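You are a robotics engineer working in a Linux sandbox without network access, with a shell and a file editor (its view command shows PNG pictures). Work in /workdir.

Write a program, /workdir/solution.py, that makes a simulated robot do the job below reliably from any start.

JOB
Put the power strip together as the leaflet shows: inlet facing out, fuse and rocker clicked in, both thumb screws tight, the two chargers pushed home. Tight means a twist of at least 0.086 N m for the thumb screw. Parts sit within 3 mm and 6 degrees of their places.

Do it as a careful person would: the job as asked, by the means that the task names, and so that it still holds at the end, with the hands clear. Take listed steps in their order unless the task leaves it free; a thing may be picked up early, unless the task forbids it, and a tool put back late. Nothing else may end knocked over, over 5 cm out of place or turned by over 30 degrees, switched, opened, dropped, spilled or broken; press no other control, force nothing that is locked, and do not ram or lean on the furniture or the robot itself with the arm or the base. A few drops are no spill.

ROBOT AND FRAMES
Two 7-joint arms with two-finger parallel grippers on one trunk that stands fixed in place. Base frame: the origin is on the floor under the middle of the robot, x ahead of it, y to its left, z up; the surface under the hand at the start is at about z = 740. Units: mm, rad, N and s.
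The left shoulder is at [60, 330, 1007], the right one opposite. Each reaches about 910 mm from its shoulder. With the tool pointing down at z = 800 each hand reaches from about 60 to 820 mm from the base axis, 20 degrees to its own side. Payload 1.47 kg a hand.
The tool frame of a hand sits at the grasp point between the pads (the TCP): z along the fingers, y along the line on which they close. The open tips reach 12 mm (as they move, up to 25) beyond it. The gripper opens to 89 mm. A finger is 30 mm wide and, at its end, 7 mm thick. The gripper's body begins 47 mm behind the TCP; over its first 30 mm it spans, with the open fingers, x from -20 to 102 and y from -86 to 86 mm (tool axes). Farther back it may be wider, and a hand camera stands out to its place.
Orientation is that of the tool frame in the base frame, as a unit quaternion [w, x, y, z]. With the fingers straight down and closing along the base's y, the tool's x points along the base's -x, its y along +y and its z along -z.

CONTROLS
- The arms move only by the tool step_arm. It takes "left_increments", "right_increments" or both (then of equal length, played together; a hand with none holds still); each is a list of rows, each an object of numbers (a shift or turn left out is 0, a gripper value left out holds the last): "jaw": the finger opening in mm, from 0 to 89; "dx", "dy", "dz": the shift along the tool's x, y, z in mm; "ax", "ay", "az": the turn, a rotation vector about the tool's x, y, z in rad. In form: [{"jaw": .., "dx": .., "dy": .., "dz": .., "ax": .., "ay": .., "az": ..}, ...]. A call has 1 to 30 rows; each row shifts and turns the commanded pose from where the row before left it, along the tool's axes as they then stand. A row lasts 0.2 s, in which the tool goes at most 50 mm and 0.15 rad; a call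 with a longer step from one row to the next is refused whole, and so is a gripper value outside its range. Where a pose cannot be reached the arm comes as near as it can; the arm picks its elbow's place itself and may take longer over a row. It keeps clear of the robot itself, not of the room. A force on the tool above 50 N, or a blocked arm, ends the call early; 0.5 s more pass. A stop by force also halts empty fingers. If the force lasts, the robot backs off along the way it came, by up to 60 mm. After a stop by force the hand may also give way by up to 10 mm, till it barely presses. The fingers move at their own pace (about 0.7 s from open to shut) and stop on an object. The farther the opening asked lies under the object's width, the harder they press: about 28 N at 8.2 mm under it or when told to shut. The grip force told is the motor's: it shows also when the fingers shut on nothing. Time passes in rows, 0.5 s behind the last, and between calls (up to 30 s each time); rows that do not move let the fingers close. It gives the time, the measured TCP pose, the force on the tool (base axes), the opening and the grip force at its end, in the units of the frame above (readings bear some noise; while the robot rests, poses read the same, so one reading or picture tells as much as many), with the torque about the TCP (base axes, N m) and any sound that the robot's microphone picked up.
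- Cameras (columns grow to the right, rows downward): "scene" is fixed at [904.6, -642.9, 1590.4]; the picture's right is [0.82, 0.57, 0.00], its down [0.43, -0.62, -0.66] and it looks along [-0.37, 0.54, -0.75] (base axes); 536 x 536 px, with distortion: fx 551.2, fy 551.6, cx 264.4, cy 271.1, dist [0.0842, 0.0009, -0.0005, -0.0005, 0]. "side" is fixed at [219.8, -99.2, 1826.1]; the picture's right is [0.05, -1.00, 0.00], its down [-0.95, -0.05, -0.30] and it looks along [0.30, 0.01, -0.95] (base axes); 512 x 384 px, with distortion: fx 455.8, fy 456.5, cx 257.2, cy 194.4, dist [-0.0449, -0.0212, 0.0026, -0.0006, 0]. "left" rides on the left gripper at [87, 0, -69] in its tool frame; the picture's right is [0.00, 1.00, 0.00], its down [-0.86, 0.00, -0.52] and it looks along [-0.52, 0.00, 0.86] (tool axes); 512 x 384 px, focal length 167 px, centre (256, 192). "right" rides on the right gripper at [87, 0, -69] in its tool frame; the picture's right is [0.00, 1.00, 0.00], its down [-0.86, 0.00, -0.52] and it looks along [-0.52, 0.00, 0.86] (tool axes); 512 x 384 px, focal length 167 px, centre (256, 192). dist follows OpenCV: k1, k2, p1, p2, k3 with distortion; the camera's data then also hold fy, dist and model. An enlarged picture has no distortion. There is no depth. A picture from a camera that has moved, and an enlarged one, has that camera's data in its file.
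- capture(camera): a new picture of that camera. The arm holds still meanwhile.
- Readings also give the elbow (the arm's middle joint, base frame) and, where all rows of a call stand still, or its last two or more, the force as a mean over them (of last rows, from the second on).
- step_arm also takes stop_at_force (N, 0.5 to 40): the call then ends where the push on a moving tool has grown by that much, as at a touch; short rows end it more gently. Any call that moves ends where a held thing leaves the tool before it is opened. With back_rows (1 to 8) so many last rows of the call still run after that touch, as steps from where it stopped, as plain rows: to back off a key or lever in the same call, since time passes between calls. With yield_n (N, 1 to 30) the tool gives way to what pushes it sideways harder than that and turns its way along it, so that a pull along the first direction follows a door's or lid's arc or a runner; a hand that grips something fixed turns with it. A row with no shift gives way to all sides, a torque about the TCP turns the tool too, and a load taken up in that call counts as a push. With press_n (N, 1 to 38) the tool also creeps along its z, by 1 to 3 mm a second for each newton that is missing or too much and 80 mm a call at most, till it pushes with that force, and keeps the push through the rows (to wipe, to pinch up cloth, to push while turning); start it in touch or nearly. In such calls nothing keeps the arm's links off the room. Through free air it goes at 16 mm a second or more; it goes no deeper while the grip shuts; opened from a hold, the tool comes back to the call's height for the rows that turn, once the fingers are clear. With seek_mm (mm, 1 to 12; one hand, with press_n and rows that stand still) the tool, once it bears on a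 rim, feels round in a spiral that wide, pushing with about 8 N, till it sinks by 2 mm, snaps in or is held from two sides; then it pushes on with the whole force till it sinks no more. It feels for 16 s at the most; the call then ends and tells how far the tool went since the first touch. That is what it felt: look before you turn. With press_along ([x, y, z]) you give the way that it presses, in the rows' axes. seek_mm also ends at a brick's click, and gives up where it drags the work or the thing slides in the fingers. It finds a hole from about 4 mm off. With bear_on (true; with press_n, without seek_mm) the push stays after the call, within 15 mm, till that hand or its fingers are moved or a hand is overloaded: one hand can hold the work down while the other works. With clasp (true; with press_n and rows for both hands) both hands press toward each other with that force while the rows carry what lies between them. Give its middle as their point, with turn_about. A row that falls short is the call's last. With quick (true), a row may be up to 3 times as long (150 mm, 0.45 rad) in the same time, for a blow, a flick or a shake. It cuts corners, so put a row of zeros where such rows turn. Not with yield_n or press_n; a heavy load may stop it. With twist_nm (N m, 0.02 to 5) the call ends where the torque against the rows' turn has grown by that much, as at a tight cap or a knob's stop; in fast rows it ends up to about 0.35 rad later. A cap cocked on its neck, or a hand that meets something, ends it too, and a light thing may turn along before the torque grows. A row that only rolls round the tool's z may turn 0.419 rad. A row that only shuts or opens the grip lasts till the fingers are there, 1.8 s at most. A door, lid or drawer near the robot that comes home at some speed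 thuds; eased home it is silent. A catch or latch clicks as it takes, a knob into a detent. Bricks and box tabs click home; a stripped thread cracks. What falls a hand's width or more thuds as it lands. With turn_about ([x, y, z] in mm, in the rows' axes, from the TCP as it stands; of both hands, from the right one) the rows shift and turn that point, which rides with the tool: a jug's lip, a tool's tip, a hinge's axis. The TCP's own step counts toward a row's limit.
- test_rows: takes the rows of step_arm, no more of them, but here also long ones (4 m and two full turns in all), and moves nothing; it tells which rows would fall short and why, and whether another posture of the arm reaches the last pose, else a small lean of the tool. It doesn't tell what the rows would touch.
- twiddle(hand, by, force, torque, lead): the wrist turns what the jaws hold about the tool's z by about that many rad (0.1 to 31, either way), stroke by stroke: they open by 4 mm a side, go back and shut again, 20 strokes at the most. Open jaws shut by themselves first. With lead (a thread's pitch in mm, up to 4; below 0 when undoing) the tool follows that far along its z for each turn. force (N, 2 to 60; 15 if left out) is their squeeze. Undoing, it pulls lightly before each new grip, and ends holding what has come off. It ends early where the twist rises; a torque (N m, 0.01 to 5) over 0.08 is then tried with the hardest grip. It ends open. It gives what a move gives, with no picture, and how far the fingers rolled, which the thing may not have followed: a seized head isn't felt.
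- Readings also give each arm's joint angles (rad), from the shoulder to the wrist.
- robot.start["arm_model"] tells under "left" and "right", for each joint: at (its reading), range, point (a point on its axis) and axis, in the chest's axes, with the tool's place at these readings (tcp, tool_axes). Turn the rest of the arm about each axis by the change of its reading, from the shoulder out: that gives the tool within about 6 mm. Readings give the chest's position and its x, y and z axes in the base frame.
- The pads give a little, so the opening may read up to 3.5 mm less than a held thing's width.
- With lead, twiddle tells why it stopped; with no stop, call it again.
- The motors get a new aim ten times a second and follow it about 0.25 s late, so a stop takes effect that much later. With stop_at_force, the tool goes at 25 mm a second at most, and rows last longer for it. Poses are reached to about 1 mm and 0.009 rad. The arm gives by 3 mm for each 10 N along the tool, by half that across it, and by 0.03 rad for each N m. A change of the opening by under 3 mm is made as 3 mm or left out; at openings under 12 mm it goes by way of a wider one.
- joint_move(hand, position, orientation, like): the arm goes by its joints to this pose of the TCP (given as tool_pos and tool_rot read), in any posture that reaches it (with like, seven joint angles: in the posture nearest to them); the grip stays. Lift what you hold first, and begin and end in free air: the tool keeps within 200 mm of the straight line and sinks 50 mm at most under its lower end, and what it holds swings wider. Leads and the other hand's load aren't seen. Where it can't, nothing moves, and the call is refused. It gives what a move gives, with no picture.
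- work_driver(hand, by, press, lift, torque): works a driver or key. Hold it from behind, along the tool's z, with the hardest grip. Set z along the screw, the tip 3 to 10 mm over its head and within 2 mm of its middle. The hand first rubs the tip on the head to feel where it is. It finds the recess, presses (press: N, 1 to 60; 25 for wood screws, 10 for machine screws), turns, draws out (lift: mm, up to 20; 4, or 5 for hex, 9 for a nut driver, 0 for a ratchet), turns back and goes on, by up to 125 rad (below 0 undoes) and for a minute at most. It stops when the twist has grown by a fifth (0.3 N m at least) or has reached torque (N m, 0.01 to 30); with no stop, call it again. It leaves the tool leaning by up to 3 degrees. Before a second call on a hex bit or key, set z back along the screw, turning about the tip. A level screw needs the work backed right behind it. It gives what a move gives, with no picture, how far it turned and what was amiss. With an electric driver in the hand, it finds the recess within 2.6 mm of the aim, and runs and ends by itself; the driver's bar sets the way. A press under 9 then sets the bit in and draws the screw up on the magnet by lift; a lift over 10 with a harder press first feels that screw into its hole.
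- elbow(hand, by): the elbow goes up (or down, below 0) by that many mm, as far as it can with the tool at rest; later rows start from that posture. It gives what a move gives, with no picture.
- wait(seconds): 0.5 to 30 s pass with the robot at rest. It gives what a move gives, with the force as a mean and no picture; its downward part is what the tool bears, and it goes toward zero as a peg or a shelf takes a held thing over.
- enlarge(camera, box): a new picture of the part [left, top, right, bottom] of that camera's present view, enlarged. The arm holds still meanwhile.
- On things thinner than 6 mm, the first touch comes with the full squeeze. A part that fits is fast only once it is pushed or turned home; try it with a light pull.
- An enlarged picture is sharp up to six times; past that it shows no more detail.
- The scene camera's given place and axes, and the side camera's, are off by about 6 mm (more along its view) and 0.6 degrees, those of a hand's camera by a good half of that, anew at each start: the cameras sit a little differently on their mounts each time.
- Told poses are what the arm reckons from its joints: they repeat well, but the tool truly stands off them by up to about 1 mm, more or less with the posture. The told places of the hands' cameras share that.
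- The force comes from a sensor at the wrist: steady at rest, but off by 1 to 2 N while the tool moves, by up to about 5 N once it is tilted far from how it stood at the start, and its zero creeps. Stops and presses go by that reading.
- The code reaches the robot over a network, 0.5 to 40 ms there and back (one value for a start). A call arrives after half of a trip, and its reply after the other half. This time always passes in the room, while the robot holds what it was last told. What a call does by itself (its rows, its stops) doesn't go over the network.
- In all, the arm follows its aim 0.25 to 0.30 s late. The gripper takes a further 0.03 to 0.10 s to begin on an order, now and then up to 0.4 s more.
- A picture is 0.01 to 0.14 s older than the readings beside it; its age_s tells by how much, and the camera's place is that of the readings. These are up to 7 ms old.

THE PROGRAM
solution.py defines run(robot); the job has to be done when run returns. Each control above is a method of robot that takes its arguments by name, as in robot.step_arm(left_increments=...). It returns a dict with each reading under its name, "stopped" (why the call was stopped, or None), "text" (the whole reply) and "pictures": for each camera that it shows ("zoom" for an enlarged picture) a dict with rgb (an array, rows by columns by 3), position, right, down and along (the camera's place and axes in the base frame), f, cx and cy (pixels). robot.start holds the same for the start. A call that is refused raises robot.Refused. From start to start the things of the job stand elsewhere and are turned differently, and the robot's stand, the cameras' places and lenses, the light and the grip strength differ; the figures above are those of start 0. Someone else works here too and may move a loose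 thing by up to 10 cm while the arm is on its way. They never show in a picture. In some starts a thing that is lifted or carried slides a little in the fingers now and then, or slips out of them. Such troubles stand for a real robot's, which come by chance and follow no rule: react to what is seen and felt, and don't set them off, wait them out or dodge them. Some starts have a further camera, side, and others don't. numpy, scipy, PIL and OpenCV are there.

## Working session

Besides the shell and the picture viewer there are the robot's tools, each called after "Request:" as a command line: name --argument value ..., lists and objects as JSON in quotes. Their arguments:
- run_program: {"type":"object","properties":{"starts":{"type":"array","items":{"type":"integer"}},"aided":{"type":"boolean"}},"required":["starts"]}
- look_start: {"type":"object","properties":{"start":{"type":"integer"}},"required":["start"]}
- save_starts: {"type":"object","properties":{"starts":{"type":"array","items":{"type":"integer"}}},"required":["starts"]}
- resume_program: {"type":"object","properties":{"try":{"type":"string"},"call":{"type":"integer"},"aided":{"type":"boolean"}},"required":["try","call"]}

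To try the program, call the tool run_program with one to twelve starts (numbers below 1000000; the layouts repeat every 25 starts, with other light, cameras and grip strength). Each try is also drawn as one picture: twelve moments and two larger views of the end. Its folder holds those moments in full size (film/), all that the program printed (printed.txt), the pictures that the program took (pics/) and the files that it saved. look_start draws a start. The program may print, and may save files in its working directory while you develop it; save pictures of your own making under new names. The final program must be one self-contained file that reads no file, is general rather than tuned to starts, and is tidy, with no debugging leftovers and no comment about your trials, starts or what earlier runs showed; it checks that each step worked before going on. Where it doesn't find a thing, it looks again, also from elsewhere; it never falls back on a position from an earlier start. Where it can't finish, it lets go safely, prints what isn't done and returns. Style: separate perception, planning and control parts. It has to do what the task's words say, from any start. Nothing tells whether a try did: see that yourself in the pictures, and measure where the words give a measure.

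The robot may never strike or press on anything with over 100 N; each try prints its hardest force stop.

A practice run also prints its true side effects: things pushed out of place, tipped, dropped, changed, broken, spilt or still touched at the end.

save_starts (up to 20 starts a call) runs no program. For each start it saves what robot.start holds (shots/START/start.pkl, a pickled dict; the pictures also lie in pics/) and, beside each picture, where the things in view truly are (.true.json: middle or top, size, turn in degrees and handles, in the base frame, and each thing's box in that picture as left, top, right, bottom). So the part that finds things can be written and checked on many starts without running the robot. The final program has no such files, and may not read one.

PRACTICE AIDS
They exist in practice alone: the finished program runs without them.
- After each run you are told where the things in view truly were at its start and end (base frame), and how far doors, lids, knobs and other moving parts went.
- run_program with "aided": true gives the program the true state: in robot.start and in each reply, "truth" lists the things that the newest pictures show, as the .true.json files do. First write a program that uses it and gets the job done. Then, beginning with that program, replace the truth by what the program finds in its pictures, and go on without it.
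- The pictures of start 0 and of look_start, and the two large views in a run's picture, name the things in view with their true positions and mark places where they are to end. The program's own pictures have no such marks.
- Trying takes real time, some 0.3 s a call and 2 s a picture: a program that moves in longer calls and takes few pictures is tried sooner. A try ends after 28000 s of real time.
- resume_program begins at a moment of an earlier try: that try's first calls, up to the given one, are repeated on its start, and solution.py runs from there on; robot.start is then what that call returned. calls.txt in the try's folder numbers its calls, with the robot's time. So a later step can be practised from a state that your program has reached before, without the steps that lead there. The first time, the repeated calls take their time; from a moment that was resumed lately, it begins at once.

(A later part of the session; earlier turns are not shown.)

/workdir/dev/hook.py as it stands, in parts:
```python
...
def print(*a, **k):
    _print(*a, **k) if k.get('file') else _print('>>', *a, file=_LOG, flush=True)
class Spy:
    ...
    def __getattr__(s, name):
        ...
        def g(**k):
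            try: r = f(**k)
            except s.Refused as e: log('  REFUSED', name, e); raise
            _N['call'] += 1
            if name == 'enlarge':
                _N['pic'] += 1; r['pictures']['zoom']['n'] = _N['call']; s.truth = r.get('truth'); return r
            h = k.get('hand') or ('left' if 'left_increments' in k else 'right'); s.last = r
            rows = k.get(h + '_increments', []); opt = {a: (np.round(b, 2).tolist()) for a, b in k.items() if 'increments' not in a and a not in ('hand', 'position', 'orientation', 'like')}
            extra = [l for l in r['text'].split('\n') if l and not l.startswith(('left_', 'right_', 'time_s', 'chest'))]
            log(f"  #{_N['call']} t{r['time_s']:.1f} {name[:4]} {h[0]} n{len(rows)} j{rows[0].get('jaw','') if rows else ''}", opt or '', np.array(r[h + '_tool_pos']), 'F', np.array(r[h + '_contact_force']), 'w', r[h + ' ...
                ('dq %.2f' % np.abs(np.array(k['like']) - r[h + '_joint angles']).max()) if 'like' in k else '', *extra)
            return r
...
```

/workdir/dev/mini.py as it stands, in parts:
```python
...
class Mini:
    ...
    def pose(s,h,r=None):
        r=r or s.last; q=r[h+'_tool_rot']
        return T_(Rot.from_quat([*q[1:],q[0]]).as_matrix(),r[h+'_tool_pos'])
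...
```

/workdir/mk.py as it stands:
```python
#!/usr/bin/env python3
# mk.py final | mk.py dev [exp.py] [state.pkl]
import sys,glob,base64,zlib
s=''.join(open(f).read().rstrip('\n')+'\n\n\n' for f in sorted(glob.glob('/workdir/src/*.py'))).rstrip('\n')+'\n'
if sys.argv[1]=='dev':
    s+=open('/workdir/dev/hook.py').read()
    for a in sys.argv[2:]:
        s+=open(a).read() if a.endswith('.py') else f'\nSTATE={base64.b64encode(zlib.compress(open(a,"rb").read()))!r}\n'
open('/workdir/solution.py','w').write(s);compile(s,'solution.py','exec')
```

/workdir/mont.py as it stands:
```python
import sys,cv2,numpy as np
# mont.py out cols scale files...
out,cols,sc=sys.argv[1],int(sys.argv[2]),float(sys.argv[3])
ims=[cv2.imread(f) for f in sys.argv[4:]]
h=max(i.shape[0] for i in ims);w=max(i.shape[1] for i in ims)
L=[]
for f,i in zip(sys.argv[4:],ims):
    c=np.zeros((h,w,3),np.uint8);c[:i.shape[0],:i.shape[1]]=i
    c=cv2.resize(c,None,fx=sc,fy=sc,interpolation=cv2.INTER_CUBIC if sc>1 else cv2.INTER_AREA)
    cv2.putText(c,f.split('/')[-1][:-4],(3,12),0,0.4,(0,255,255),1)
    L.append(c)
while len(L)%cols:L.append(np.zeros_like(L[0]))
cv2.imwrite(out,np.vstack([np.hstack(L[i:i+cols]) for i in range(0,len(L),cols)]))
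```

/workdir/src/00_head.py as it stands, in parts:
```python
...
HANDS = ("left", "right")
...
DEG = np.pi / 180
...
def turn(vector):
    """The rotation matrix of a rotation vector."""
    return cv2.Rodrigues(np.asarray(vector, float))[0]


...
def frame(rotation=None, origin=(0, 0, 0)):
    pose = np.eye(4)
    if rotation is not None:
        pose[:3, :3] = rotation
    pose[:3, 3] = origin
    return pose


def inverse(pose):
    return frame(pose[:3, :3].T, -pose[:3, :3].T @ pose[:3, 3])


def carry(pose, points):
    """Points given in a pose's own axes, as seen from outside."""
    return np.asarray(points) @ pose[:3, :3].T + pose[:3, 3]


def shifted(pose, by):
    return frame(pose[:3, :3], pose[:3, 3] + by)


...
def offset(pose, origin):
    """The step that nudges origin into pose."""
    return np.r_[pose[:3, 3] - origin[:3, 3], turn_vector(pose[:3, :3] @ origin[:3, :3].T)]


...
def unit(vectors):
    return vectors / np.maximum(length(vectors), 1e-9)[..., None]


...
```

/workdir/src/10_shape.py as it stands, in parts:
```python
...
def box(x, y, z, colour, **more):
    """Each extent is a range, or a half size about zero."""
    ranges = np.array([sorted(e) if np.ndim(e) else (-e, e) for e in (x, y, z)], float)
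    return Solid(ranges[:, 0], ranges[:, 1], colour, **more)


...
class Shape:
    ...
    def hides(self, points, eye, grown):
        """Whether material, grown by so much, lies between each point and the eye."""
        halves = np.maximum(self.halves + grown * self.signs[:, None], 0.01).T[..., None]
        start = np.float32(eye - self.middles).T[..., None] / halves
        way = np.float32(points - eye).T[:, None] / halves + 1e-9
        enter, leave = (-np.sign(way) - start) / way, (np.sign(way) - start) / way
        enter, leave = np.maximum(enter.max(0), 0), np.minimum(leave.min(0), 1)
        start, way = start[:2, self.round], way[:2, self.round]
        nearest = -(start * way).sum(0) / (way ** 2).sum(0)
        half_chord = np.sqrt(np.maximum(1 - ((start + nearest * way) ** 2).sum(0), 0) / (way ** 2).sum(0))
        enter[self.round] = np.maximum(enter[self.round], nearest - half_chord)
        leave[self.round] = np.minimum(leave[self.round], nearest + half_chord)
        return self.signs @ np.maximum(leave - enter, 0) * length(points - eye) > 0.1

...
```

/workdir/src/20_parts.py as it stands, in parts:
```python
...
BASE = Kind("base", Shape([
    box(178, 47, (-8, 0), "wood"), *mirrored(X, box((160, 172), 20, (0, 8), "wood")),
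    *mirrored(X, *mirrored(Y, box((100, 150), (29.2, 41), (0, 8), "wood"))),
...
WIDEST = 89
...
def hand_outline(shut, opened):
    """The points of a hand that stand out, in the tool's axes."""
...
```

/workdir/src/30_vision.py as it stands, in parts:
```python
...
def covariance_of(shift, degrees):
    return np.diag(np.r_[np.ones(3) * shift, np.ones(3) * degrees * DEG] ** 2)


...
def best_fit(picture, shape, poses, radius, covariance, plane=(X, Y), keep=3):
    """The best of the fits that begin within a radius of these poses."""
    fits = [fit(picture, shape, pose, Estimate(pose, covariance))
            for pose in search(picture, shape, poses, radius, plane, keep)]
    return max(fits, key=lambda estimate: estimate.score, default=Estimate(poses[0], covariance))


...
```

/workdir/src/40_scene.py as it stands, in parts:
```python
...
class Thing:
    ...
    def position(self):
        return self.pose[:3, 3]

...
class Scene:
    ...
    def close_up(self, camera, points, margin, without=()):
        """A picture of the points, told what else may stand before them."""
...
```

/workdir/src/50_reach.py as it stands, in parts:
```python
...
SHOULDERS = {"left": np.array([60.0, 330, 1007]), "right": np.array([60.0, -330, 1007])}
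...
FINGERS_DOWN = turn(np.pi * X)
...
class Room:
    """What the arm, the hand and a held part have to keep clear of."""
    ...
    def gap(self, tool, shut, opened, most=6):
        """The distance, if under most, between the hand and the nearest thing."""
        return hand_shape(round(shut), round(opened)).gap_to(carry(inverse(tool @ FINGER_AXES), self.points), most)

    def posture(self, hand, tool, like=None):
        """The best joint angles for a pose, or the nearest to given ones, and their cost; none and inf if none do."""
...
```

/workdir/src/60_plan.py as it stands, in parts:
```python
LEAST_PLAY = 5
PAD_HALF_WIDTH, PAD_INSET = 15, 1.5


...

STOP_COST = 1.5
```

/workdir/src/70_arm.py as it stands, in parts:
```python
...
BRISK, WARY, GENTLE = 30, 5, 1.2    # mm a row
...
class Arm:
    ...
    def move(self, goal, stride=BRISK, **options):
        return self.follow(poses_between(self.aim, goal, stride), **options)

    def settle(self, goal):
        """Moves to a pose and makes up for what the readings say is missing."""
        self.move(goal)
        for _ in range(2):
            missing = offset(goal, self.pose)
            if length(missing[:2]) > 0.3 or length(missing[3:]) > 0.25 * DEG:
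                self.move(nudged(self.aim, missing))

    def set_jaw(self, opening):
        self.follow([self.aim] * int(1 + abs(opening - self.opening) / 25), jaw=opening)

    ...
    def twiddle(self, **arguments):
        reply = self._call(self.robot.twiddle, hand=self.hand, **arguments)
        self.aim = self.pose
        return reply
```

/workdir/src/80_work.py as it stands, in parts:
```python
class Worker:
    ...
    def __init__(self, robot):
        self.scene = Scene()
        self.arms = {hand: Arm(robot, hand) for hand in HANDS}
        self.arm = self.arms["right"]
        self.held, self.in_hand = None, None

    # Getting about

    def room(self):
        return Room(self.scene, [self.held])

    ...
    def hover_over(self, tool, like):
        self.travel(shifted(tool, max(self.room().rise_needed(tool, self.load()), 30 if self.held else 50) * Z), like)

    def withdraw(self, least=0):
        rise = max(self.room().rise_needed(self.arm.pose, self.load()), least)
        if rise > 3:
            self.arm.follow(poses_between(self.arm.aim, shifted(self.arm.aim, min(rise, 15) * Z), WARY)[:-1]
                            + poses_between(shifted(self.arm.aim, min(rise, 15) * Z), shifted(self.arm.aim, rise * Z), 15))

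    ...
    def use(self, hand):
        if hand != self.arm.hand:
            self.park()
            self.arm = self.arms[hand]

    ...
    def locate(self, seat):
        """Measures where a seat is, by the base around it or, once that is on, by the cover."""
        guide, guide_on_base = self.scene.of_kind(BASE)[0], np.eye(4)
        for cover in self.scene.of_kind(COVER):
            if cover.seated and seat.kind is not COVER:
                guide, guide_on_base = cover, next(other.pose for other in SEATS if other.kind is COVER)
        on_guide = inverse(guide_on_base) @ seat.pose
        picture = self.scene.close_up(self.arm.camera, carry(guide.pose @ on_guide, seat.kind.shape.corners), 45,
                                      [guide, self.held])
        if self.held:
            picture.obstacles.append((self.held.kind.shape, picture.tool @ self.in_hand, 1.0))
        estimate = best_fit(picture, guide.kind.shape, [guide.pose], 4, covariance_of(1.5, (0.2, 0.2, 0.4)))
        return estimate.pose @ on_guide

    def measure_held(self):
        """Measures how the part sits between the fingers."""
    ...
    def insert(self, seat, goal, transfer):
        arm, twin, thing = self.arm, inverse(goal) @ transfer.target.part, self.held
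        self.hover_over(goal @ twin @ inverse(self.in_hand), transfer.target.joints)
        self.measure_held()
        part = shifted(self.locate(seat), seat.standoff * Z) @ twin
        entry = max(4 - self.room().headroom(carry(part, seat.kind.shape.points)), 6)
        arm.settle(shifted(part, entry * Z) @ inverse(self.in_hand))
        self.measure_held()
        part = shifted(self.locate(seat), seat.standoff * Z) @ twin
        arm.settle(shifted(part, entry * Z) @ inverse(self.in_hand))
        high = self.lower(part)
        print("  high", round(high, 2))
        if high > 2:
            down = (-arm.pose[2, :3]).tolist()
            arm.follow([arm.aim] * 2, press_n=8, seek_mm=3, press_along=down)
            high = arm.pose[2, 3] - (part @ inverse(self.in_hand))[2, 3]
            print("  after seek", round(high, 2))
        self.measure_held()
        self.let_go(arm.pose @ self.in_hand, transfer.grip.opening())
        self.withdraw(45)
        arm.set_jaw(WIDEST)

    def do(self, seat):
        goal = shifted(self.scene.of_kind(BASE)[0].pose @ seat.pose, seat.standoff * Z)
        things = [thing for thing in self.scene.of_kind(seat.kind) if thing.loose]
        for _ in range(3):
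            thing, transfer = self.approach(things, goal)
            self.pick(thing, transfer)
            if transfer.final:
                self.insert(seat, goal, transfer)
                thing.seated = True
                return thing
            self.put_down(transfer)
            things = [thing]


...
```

View /workdir/runs/008_start1017/film.png

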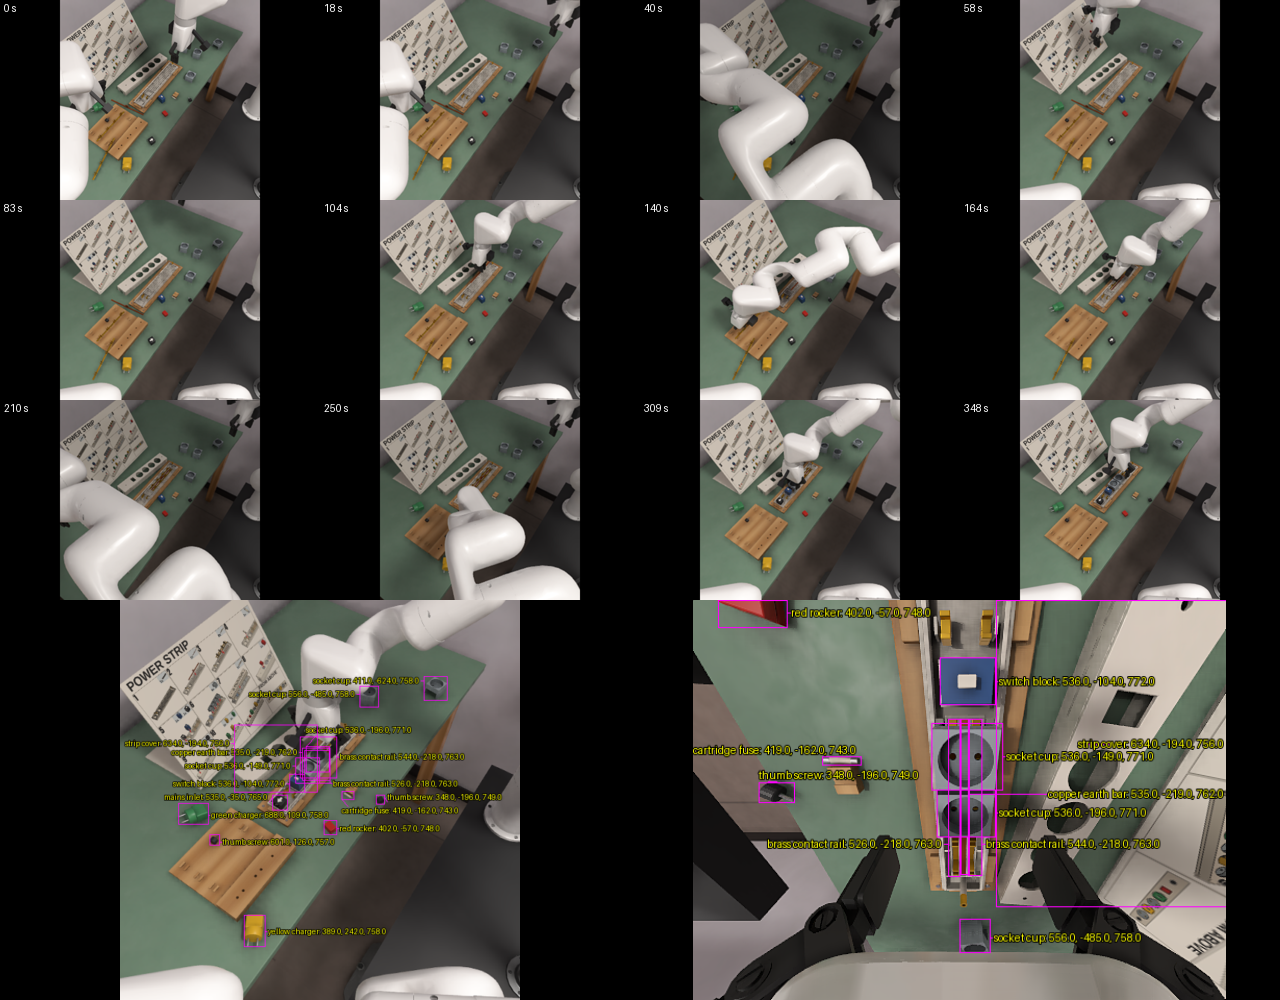

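```bash
cd /workdir && sed -i "s/if l and not l.startswith(('left_', 'right_', 'time_s', 'chest'))/if l and not l.startswith(('left_', 'right_', 'time_s', 'chest')) and 'joints allow' not in l/" dev/hook.py; L=runs/008_start1017/log.txt; sed -n '/state 2 /,$p' $L | sed 's/[a-z]* joints allow[^]]*]//' | grep -E 'STEP|>>|stopped|went|locate|plan' | cut -c1-170 | grep -v stopped; grep -h -o -E '(stopped in|the (right|left) tool went).*' $L | sort | uniq | head -12
```

```text
STEP 2 rail
 plan rail [490.84 270.21 755.66] 3.6s ('left', 'w', 8.5, 'lean', 4, 0, 'cost', 3.28, True, array([ 6.  , 23.  , 27.25]))
  fit#211 locate base e0.83 c0.66 seen0.75 d [-2.96  1.21 -1.08] [0.02 0.07 0.1 ] at [ 534.21 -178.44  746.62]
  fit#216 locate base e0.82 c0.68 seen0.64 d [-3.02  0.98 -1.17] [-0.01 -0.01  0.12] at [ 534.16 -178.66  746.53]
>>   high -0.43
STEP 4 switch block
 plan switch block [ 460.87 -113.47  759.12] 1.9s ('right', 'w', 22.0, 'lean', 0, 0, 'cost', 0.98, True, array([-0.  ,  0.  , 28.64]))
  fit#237 locate base e0.78 c0.68 seen0.50 d [-2.19  0.22 -0.48] [-0.01 -0.13  0.09] at [ 534.99 -179.42  747.22]
  fit#242 locate base e0.77 c0.63 seen0.50 d [-2.09  0.37 -0.74] [-0.02 -0.16  0.1 ] at [ 535.08 -179.27  746.96]
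>>   high -0.3
STEP 5 inlet
 plan inlet [370.61  95.73 752.4 ] 3.4s ('left', 'w', 26.0, 'lean', 0, 0, 'cost', 1.32, True, array([ 0.  ,  0.  , 27.82]))
  fit#262 locate base e0.74 c0.91 seen0.29 d [-1.56  1.62 -1.35] [0.01 0.02 0.1 ] at [ 535.62 -178.02  746.35]
  fit#267 locate base e0.74 c0.86 seen0.28 d [-1.72  1.49 -1.01] [-0.04  0.02  0.07] at [ 535.46 -178.15  746.69]
>>   high -0.24
STEP 6 socket cup
 plan socket cup [ 415.48 -317.22  758.  ] 1.3s ('right', 'w', 44.0, 'lean', 0, 0, 'cost', 0.83, True, array([ 0.  ,  0.  , 22.91]))
 plan socket cup [ 470.09 -485.76  757.82] 0.1s ('right', 'w', 44.0, 'lean', 0, 0, 'cost', 0.83, True, array([ 0.  ,  0.  , 22.91]))
 plan socket cup [ 556.12 -485.15  758.01] 0.1s ('right', 'w', 44.0, 'lean', 0, 0, 'cost', 0.84, True, array([ 0.  ,  0.  , 22.91]))
 plan socket cup [ 411.42 -623.66  758.09] 0.1s ('right', 'w', 44.0, 'lean', 0, 0, 'cost', 0.85, True, array([ 0.  ,  0.  , 22.91]))
  fit#289 locate base e0.73 c0.76 seen0.18 d [-1.59 -2.23 -0.39] [-0.06  0.01  0.03] at [ 535.59 -181.87  747.31]
  fit#294 locate base e0.77 c0.74 seen0.20 d [-1.73  0.13 -0.66] [ 0.05 -0.    0.02] at [ 535.45 -179.51  747.04]
>>   high -0.28
STEP 7 socket cup
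 plan socket cup [ 470.09 -485.76  757.82] 0.1s ('right', 'w', 44.0, 'lean', 0, 0, 'cost', 0.84, True, array([ 0.  ,  0.  , 22.91]))
 plan socket cup [ 556.12 -485.15  758.01] 0.1s ('right', 'w', 44.0, 'lean', 0, 0, 'cost', 0.84, True, array([ 0.  ,  0.  , 22.91]))
 plan socket cup [ 411.42 -623.66  758.09] 0.1s ('right', 'w', 44.0, 'lean', 0, 0, 'cost', 0.85, True, array([ 0.  ,  0.  , 22.91]))
  fit#315 locate base e0.56 c0.60 seen0.18 d [-1.57  0.83  0.83] [-0.04  0.04 -0.16] at [ 535.61 -178.81  748.53]
  fit#320 locate base e0.54 c0.55 seen0.16 d [-1.81 -1.62  2.76] [ 0.03  0.04 -0.09] at [ 535.37 -181.26  750.46]
>>   high -3.76
stopped in row 19 (right hand): the force on the tool changed by as much as was asked; the commanded pose now lies on the row's line, as far along as the tool got
stopped in row 3 (right hand): the force on the tool changed by as much as was asked; the commanded pose now lies on the row's line, as far along as the tool got
stopped in row 7 (right hand): the force on the tool changed by as much as was asked; the commanded pose now lies on the row's line, as far along as the tool got
stopped in row 8 (left hand): the force on the tool changed by as much as was asked; the commanded pose now lies on the row's line, as far along as the tool got
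stopped in row 8 (right hand): the force on the tool changed by as much as was asked; the commanded pose now lies on the row's line, as far along as the tool got
the right tool went since the first touch: [-2.1, 0.5, -3.1] stopped in row 2 (right hand): it sank and bears again, or is held from two sides; the commanded pose is now the measured one
```

```bash
cd /workdir/runs/008_start1017 && ls f*.jpg | tr '\n' ' ' | cut -c1-1500; python3 ../../mont.py ../../v/a.png 3 1 f0162_* f0163_* f0188_* $(ls f*held.jpg | tail -14 | head -1) $(ls f*held.jpg | tail -2 | head -1) $(ls f*locate.jpg | tail -1)
```

```text
f0149_follow.jpg f0155_measure_held.jpg f0158_measure_held.jpg f0159_locate.jpg f0162_measure_held.jpg f0163_locate.jpg f0169_measure_held.jpg f0174_follow.jpg f0175_follow.jpg f0181_measure_held.jpg f0183_measure_held.jpg f0184_locate.jpg f0188_measure_held.jpg f0189_locate.jpg f0196_measure_held.jpg f0202_follow.jpg f0208_measure_held.jpg f0210_measure_held.jpg f0211_locate.jpg f0215_measure_held.jpg f0216_locate.jpg f0220_measure_held.jpg f0227_follow.jpg f0228_follow.jpg f0234_measure_held.jpg f0236_measure_held.jpg f0237_locate.jpg f0241_measure_held.jpg f0242_locate.jpg f0247_measure_held.jpg f0253_follow.jpg f0259_measure_held.jpg f0261_measure_held.jpg f0262_locate.jpg f0266_measure_held.jpg f0267_locate.jpg f0273_measure_held.jpg f0280_follow.jpg f0286_measure_held.jpg f0288_measure_held.jpg f0289_locate.jpg f0293_measure_held.jpg f0294_locate.jpg f0300_measure_held.jpg f0305_follow.jpg f0311_measure_held.jpg f0314_measure_held.jpg f0315_locate.jpg f0319_measure_held.jpg f0320_locate.jpg f0326_measure_held.jpg 
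```

View /workdir/v/a.png

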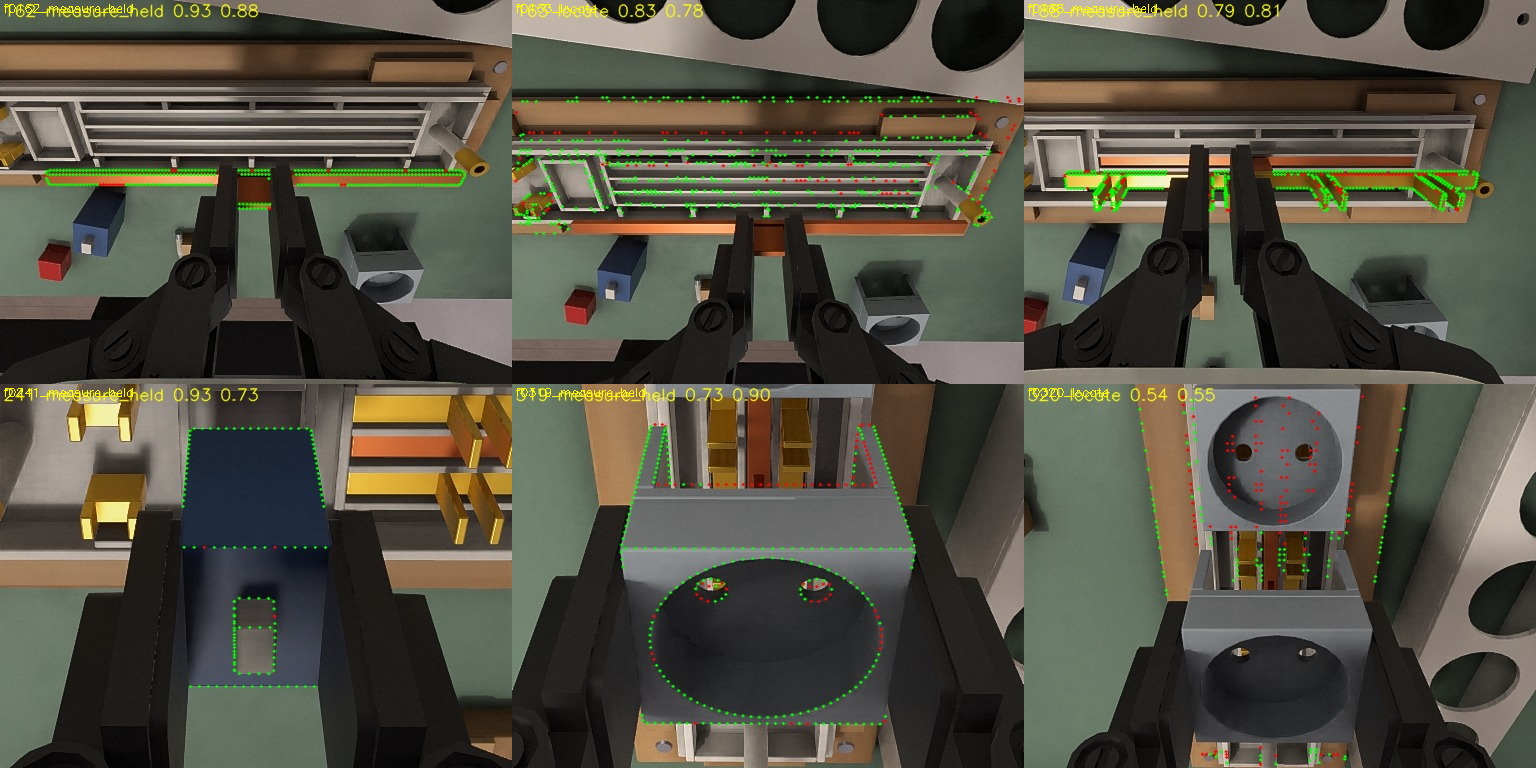

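```bash
cd /workdir && python3 - <<'E'
def sub(p,a,b):
    s=open(p).read();assert a in s,(p,a);open(p,'w').write(s.replace(a,b))
sub('src/10_shape.py','np.maximum(self.halves + grown * self.signs[:, None], 0.01)','np.maximum(self.halves + np.minimum(grown * self.signs, grown)[:, None], 0.01)')
sub('src/20_parts.py','box(178, 47, (-8, 0), "wood")','box(178, 47, (-7, 0), "wood")')
p='src/70_arm.py';s=open(p).read();a=s.index('    def settle');b=s.index('    def set_jaw');open(p,'w').write(s[:a]+s[b:])
p='src/80_work.py'
sub(p,'''        arm.settle(shifted(part, entry * Z) @ inverse(self.in_hand))
        self.measure_held()
        part = shifted(self.locate(seat), seat.standoff * Z) @ twin
        arm.settle(shifted(part, entry * Z) @ inverse(self.in_hand))
''','''        arm.move(shifted(part, entry * Z) @ inverse(self.in_hand), WARY)
''')
sub(p,'''        estimate = best_fit(picture, guide.kind.shape, [guide.pose], 4, covariance_of(1.5, (0.2, 0.2, 0.4)))
        return estimate.pose @ on_guide
''','''        known = (guide, self.arm.hand) in self.sightings
        last = self.sightings.get((guide, self.arm.hand), guide.pose)
        estimate = best_fit(picture, guide.kind.shape, [last], 1 if known else 4,
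                            covariance_of((0.6, 0.6, 0.3) if known else (2, 2, 0.7), (0.1, 0.1, 0.2)))
        if estimate.edges > 0.4:
            self.sightings[guide, self.arm.hand] = guide.pose = last = estimate.pose
        return last @ on_guide
''')
sub(p,'''seat.kind.shape.corners), 45,''','''seat.kind.shape.corners), 60,''')
sub(p,'''        self.held, self.in_hand = None, None
''','''        self.held, self.in_hand = None, None
        self.sightings = {}
''')
sub(p,'''    def do(self, seat):''','''    def inspect(self, thing, seat):
        """Measures how far a part is from its seat: the shift and the turn that are left."""
        home = self.locate(seat)
        home = max(home @ seat.kind.twins, key=lambda twin: (twin[:3, :3] * thing.pose[:3, :3]).sum())
        picture = self.scene.close_up(self.arm.camera, carry(home, seat.kind.shape.corners), 14, [thing])
        poses = [shifted(home, up * Z) for up in np.arange(0, seat.standoff + 7, 3)] + [thing.pose]
        estimate = best_fit(picture, seat.kind.shape, poses, 1.5, covariance_of((0.7, 0.7, 1.5), 4), keep=4)
        thing.pose = estimate.pose
        return offset(estimate.pose, home)

    def press_home(self, thing, seat):
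        home = self.locate(seat)
        top = np.r_[home[:2, 3], carry(home, seat.kind.shape.points)[:, 2].max()]
        hand, tool, joints = plan_touch(Room(self.scene, [thing]), self.arm.hand, top, 0, 30 * DEG)
        self.use(hand)
        arm = self.arm
        self.hover_over(tool, joints)
        tool = shifted(tool, self.locate(seat)[:3, 3] - home[:3, 3])
        arm.set_jaw(0)
        arm.move(shifted(tool, (seat.standoff + 8) * Z), WARY, stop_at_force=5)
        for force in (4, 10, 20, 30, 40):
            arm.move(shifted(tool, -15 * Z), GENTLE, stop_at_force=force)
            print("  pressed", force, round(arm.pose[2, 3] - tool[2, 3], 2))
        self.withdraw(45)
        arm.set_jaw(WIDEST)

    def tighten(self, thing, seat):
        home = self.locate(seat)
        tips = np.r_[home[:2, 3], thing.position[2] + 2.5]
        hand, tool, joints = plan_touch(Room(self.scene, [thing]), self.arm.hand, tips, 18, 0)
        self.use(hand)
        arm = self.arm
        self.hover_over(tool, joints)
        print("  off", self.inspect(thing, seat))
        tool = shifted(tool, np.r_[self.locate(seat)[:2, 3], thing.position[2] + 2.5] - tips)
        arm.set_jaw(34)
        arm.move(tool, WARY, stop_at_force=5)
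        for _ in range(4):
            reply = arm.twiddle(by=6.3, force=15, torque=0.1, lead=0.7)
            print("  off", self.inspect(thing, seat))
        self.withdraw(45)
        arm.set_jaw(WIDEST)

    def do(self, seat):''')
sub(p,'''                thing.seated = True
''','''                print("  off", self.inspect(thing, seat))
                if seat.finish:
                    {"press": self.press_home, "screw": self.tighten}[seat.finish](thing, seat)
                    print("  off", self.inspect(thing, seat))
                thing.seated = True
''')
p='src/60_plan.py'
sub(p,'STOP_COST = 1.5\n','''def plan_touch(room, busy_hand, point, opening, most_lean):
    """The hand, the tool's pose and the posture for bringing the fingertips down on a point."""
    options = []
    for hand, lean, yaw in itertools.product(HANDS, np.arange(0, most_lean + 0.01, 10 * DEG), np.arange(12) * 30 * DEG):
        rotation = turn(lean * unit(np.cross(Z, SHOULDERS[hand] - point))) @ turn(yaw * Z) @ FINGERS_DOWN
        tips = hand_outline(opening, opening) @ rotation.T
        tool = frame(rotation, point - tips[tips[:, 2] < tips[:, 2].min() + 1.5].mean(0))
        joints, cost = room.posture(hand, tool)
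        cost += 4 * lean + 20 * abs(rotation[2, 0]) + 0.3 * (hand != busy_hand)
        if cost < np.inf:
            options.append((cost + 2.5 / (room.gap(tool, opening, opening) + 0.3), hand, tool, joints))
    return min(options, key=lambda option: option[0])[1:] if options else None
''')
sub(p,'LEAST_PLAY = 5\n','LEAST_PLAY = 5\nSTOP_COST = 1.5\n')
E
./mk.py dev
```

```text
(no output)
```

Request:
run_program --starts '[1017]'

```text
start 1017: the program ran to its end; ended at 214 s after 204 calls; force stops 0; side effects: none; picture: runs/009_start1017/film.png
truly, at the start (base frame, mm): copper earth bar middle [577.0, 17.0, 749.0], turned 7.0 degrees; brass contact rail middle [569.0, 140.0, 758.0], turned -90.0 degrees; brass contact rail middle [492.0, 270.0, 756.0], turned -76.0 degrees; mains inlet middle [371.0, 95.0, 752.0], turned 70.0 degrees; switch block middle [461.0, -113.0, 759.0], turned -105.0 degrees; socket cup middle [411.0, -624.0, 758.0], turned 81.0 degrees; socket cup middle [415.0, -317.0, 758.0], turned 4.0 degrees; socket cup middle [556.0, -485.0, 758.0], turned 18.0 degrees; socket cup middle [470.0, -486.0, 758.0], turned -167.0 degrees; strip cover middle [634.0, -194.0, 756.0], turned -98.0 degrees; cartridge fuse middle [419.0, -162.0, 743.0], turned -93.0 degrees; red rocker middle [402.0, -57.0, 748.0], turned -106.0 degrees; thumb screw middle [601.0, 126.0, 757.0], turned -87.0 degrees; thumb screw middle [348.0, -196.0, 749.0], turned -33.0 degrees; green charger middle [688.0, 109.0, 758.0], turned -112.0 degrees; yellow charger middle [389.0, 242.0, 758.0], turned -55.0 degrees
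truly, at the end (base frame, mm): copper earth bar middle [535.0, -219.0, 762.0], turned 90.0 degrees; brass contact rail middle [544.0, -219.0, 763.0], turned 90.0 degrees; brass contact rail middle [525.0, -219.0, 763.0], turned -90.0 degrees; mains inlet middle [371.0, 95.0, 752.0], turned 70.0 degrees; switch block middle [461.0, -113.0, 759.0], turned -105.0 degrees; socket cup middle [411.0, -624.0, 758.0], turned 81.0 degrees; socket cup middle [415.0, -317.0, 758.0], turned 4.0 degrees; socket cup middle [556.0, -485.0, 758.0], turned 18.0 degrees; socket cup middle [470.0, -486.0, 758.0], turned -167.0 degrees; strip cover middle [634.0, -194.0, 756.0], turned -98.0 degrees; cartridge fuse middle [419.0, -162.0, 743.0], turned -93.0 degrees; red rocker middle [402.0, -57.0, 748.0], turned -106.0 degrees; thumb screw middle [601.0, 126.0, 757.0], turned -87.0 degrees; thumb screw middle [348.0, -196.0, 749.0], turned -33.0 degrees; green charger middle [688.0, 109.0, 758.0], turned -112.0 degrees; yellow charger middle [389.0, 242.0, 758.0], turned -55.0 degrees
eat)
  File "solution.py", line 1579, in do
    thing, transfer = self.approach(things, goal)
                      ~~~~~~~~~~~~~^^^^^^^^^^^^^^
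  File "solution.py", line 1466, in approach
    raise Trouble(f"the {thing.kind.name} isn't where it was")
<run_path>.Trouble: the fuse isn't where it was
```

```bash
cd /workdir; L=runs/009_start1017/log.txt; grep -E '>>|inspect' $L | cut -c1-150; sed -n '/state 3 /,/Trace/p' $L | cut -c1-200; ls runs/009_start1017/pics | tail -2; python3 mont.py v/a.png 2 1 $(ls runs/009_start1017/pics/*zoom.png | tail -2)
```

```text
>>   high 7.73
>>   after seek 0.03
  fit#157 inspect earth bar e0.90 c0.92 seen1.00 d [-0.14  0.95  9.26] [2.86 3.11 0.18] at [ 535.04 -217.5   772.01]
>>   off [-0.14  0.95  9.26  0.05  0.05  0.  ]
>>   high 4.44
>>   after seek -0.56
  fit#180 inspect rail e0.75 c0.70 seen1.00 d [-0.8  -0.19 -0.56] [-0.09  0.63  0.08] at [ 543.57 -219.29  762.31]
>>   off [-0.8  -0.19 -0.56 -0.    0.01  0.  ]
>>   high -0.3
  fit#201 inspect rail e0.77 c0.76 seen0.75 d [-0.07  0.13 -0.65] [-0.1   0.93 -0.14] at [ 524.68 -218.7   761.72]
>>   off [-0.07  0.13 -0.65 -0.    0.02 -0.  ]
== state 3 call 201 cpu 70
STEP 3 fuse
 plan fuse [ 419.88 -162.4   743.11] 15.5s ('left', 'w', 32.0, 'lean', 0, 0, 'cost', 3.73, True, array([ 0.  ,  0.  , 22.25]))
  #202 t214.0 join l n0 j  [ 419.5 -161.7  815.6] F [-0.2  0.1 -0.1] w 88.7 0.1 dq 0.03
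  fit#203 follow switch block e0.88 c0.88 seen1.00 d [-0.41 -0.14  0.26] [0.07 0.05 0.13] at [ 460.61 -113.13  759.39]
  fit#204 follow fuse e0.41 c0.49 seen1.00 d [-0.46  1.46  0.07] [ 0.   -0.01 -2.61] at [ 419.42 -160.94  743.17]
Traceback (most recent call last):
230_zoom.json
230_zoom.png
```

View /workdir/v/a.png

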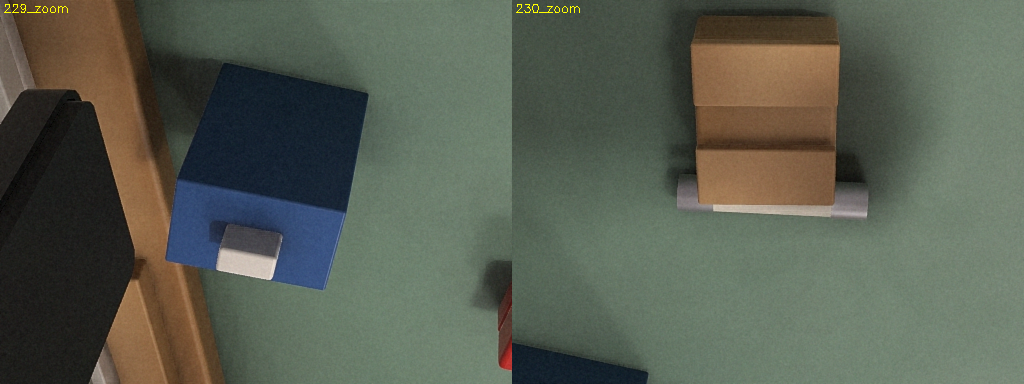

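```bash
cd /workdir; R=runs/009_start1017; sed -n '/state 0 /,/state 2 /p' $R/log.txt | grep -v -E '^table|^mount' | cut -c1-235 | sed 's/; the commanded.*//' | grep -E 'fit|plan|stopped|>>'; python3 mont.py v/a.png 3 1 $(ls $R/f01[4-5]*.jpg | head -9)
```

```text
 plan earth bar [578.82  17.32 749.49] 1.4s ('right', 'w', 2.6, 'lean', 0, 0, 'cost', 1.54, True, array([ 0.  ,  0.  , 26.41]))
  fit#137 follow rail e0.82 c0.92 seen1.00 d [ 1.86 -0.36  0.14] [ 0.01 -0.   -0.18] at [569.   140.09 757.47]
  fit#138 follow earth bar e0.94 c0.68 seen1.00 d [-1.14 -0.32 -0.11] [ 0.   -0.01 -0.08] at [577.68  17.   749.38]
  fit#144 measure_held earth bar e0.96 c0.90 seen0.41 d [-1.08  0.35  0.03] [ 0.03  3.26 -0.28] at [576.3   16.37 788.64]
  fit#147 measure_held earth bar e0.96 c0.88 seen0.41 d [-0.46 -0.52 -1.05] [ 1.07 10.14 -0.35] at [ 536.43 -219.37  824.35]
  fit#148 locate base e0.86 c0.91 seen0.45 d [-1.33 -0.76  0.39] [-0.01  0.    0.05] at [ 535.63 -180.14  747.22]
  #150 t102.0 step r n30 j {'stop_at_force': 3.5} [ 535.6 -210.9  794.8] F [-0.1  0.  -0.4] w 3.1 25.4  stopped in row 30 (right hand): the force on the tool changed by as much as was asked
>>   high 7.73
  #151 t106.8 step r n2 j {'press_n': 8, 'seek_mm': 3, 'press_along': [0.23, -0.02, 0.97]} [ 533.9 -212.5  787.1] F [-0.4  0.   0.7] w 3.1 25.1  the right tool went since the first touch: [-3.2, -1.7, -5.3] stopped in row 2 (right hand
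>>   after seek 0.03
  fit#152 measure_held earth bar e0.87 c0.79 seen0.48 d [ 3.28  0.15 -1.1 ] [ 0.3  10.1   0.15] at [ 534.72 -216.59  763.56]
  fit#156 locate base e0.80 c0.84 seen0.65 d [-0.41  0.68  0.02] [-0.01  0.01 -0.06] at [ 535.22 -179.46  747.24]
  fit#157 inspect earth bar e0.90 c0.92 seen1.00 d [-0.14  0.95  9.26] [2.86 3.11 0.18] at [ 535.04 -217.5   772.01]
>>   off [-0.14  0.95  9.26  0.05  0.05  0.  ]
 plan rail [569.   140.09 757.47] 8.2s ('right', 'w', 8.5, 'lean', 0, 0, 'cost', 3.05, True, array([-11.  ,  23.  ,  27.25]))
 plan rail [489.9  269.67 755.75] 5.8s ('left', 'w', 8.5, 'lean', 14, 15, 'cost', 3.62, True, array([-11.39,  23.  ,  22.69]))
  fit#159 follow thumb screw e0.71 c0.57 seen1.00 d [ 3.3  -0.49 -0.1 ] [0.07 0.   0.22] at [602.22 126.39 756.35]
  fit#160 follow rail e0.81 c0.97 seen1.00 d [0.79 0.49 0.21] [-0.01 -0.01  0.08] at [569.79 140.59 757.68]
  fit#166 measure_held rail e0.86 c1.00 seen0.86 d [ 0.37  0.09 -0.1 ] [-0.1  -1.66 -0.  ] at [569.55 140.66 787.44]
  fit#169 measure_held rail e0.90 c1.00 seen0.87 d [-0.17 -0.04 -0.14] [-0.06  0.67 -0.05] at [ 544.92 -218.99  824.24]
  fit#170 locate base e0.86 c0.79 seen0.72 d [-0.24  0.41 -0.23] [ 0.01 -0.01  0.05] at [ 534.98 -179.05  747.  ]
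  #173 t150.9 step r n6 j {'stop_at_force': 3.5} [ 555.9 -194.4  794.7] F [-0.1 -0.1  0.3] w 8.8 27.3  stopped in row 3 (right hand): the force on the tool changed by as much as was asked
>>   high 4.44
  #174 t155.6 step r n2 j {'press_n': 8, 'seek_mm': 3, 'press_along': [-0.02, -0.0, 1.0]} [ 553.3 -196.2  789.7] F [1.2 0.1 0.1] w 8.8 27.3  the right tool went since the first touch: [-3.3, -1.7, -5.1] stopped in row 2 (right hand): i
>>   after seek -0.56
  fit#175 measure_held rail e0.75 c0.77 seen0.86 d [-0.23 -0.05 -0.3 ] [ 0.24 -5.38  0.14] at [ 542.76 -219.11  762.66]
  fit#179 locate base e0.81 c0.68 seen0.77 d [-0.12 -1.05 -0.13] [ 0.02 -0.01  0.03] at [ 534.85 -180.11  746.88]
  fit#180 inspect rail e0.75 c0.70 seen1.00 d [-0.8  -0.19 -0.56] [-0.09  0.63  0.08] at [ 543.57 -219.29  762.31]
>>   off [-0.8  -0.19 -0.56 -0.    0.01  0.  ]
```

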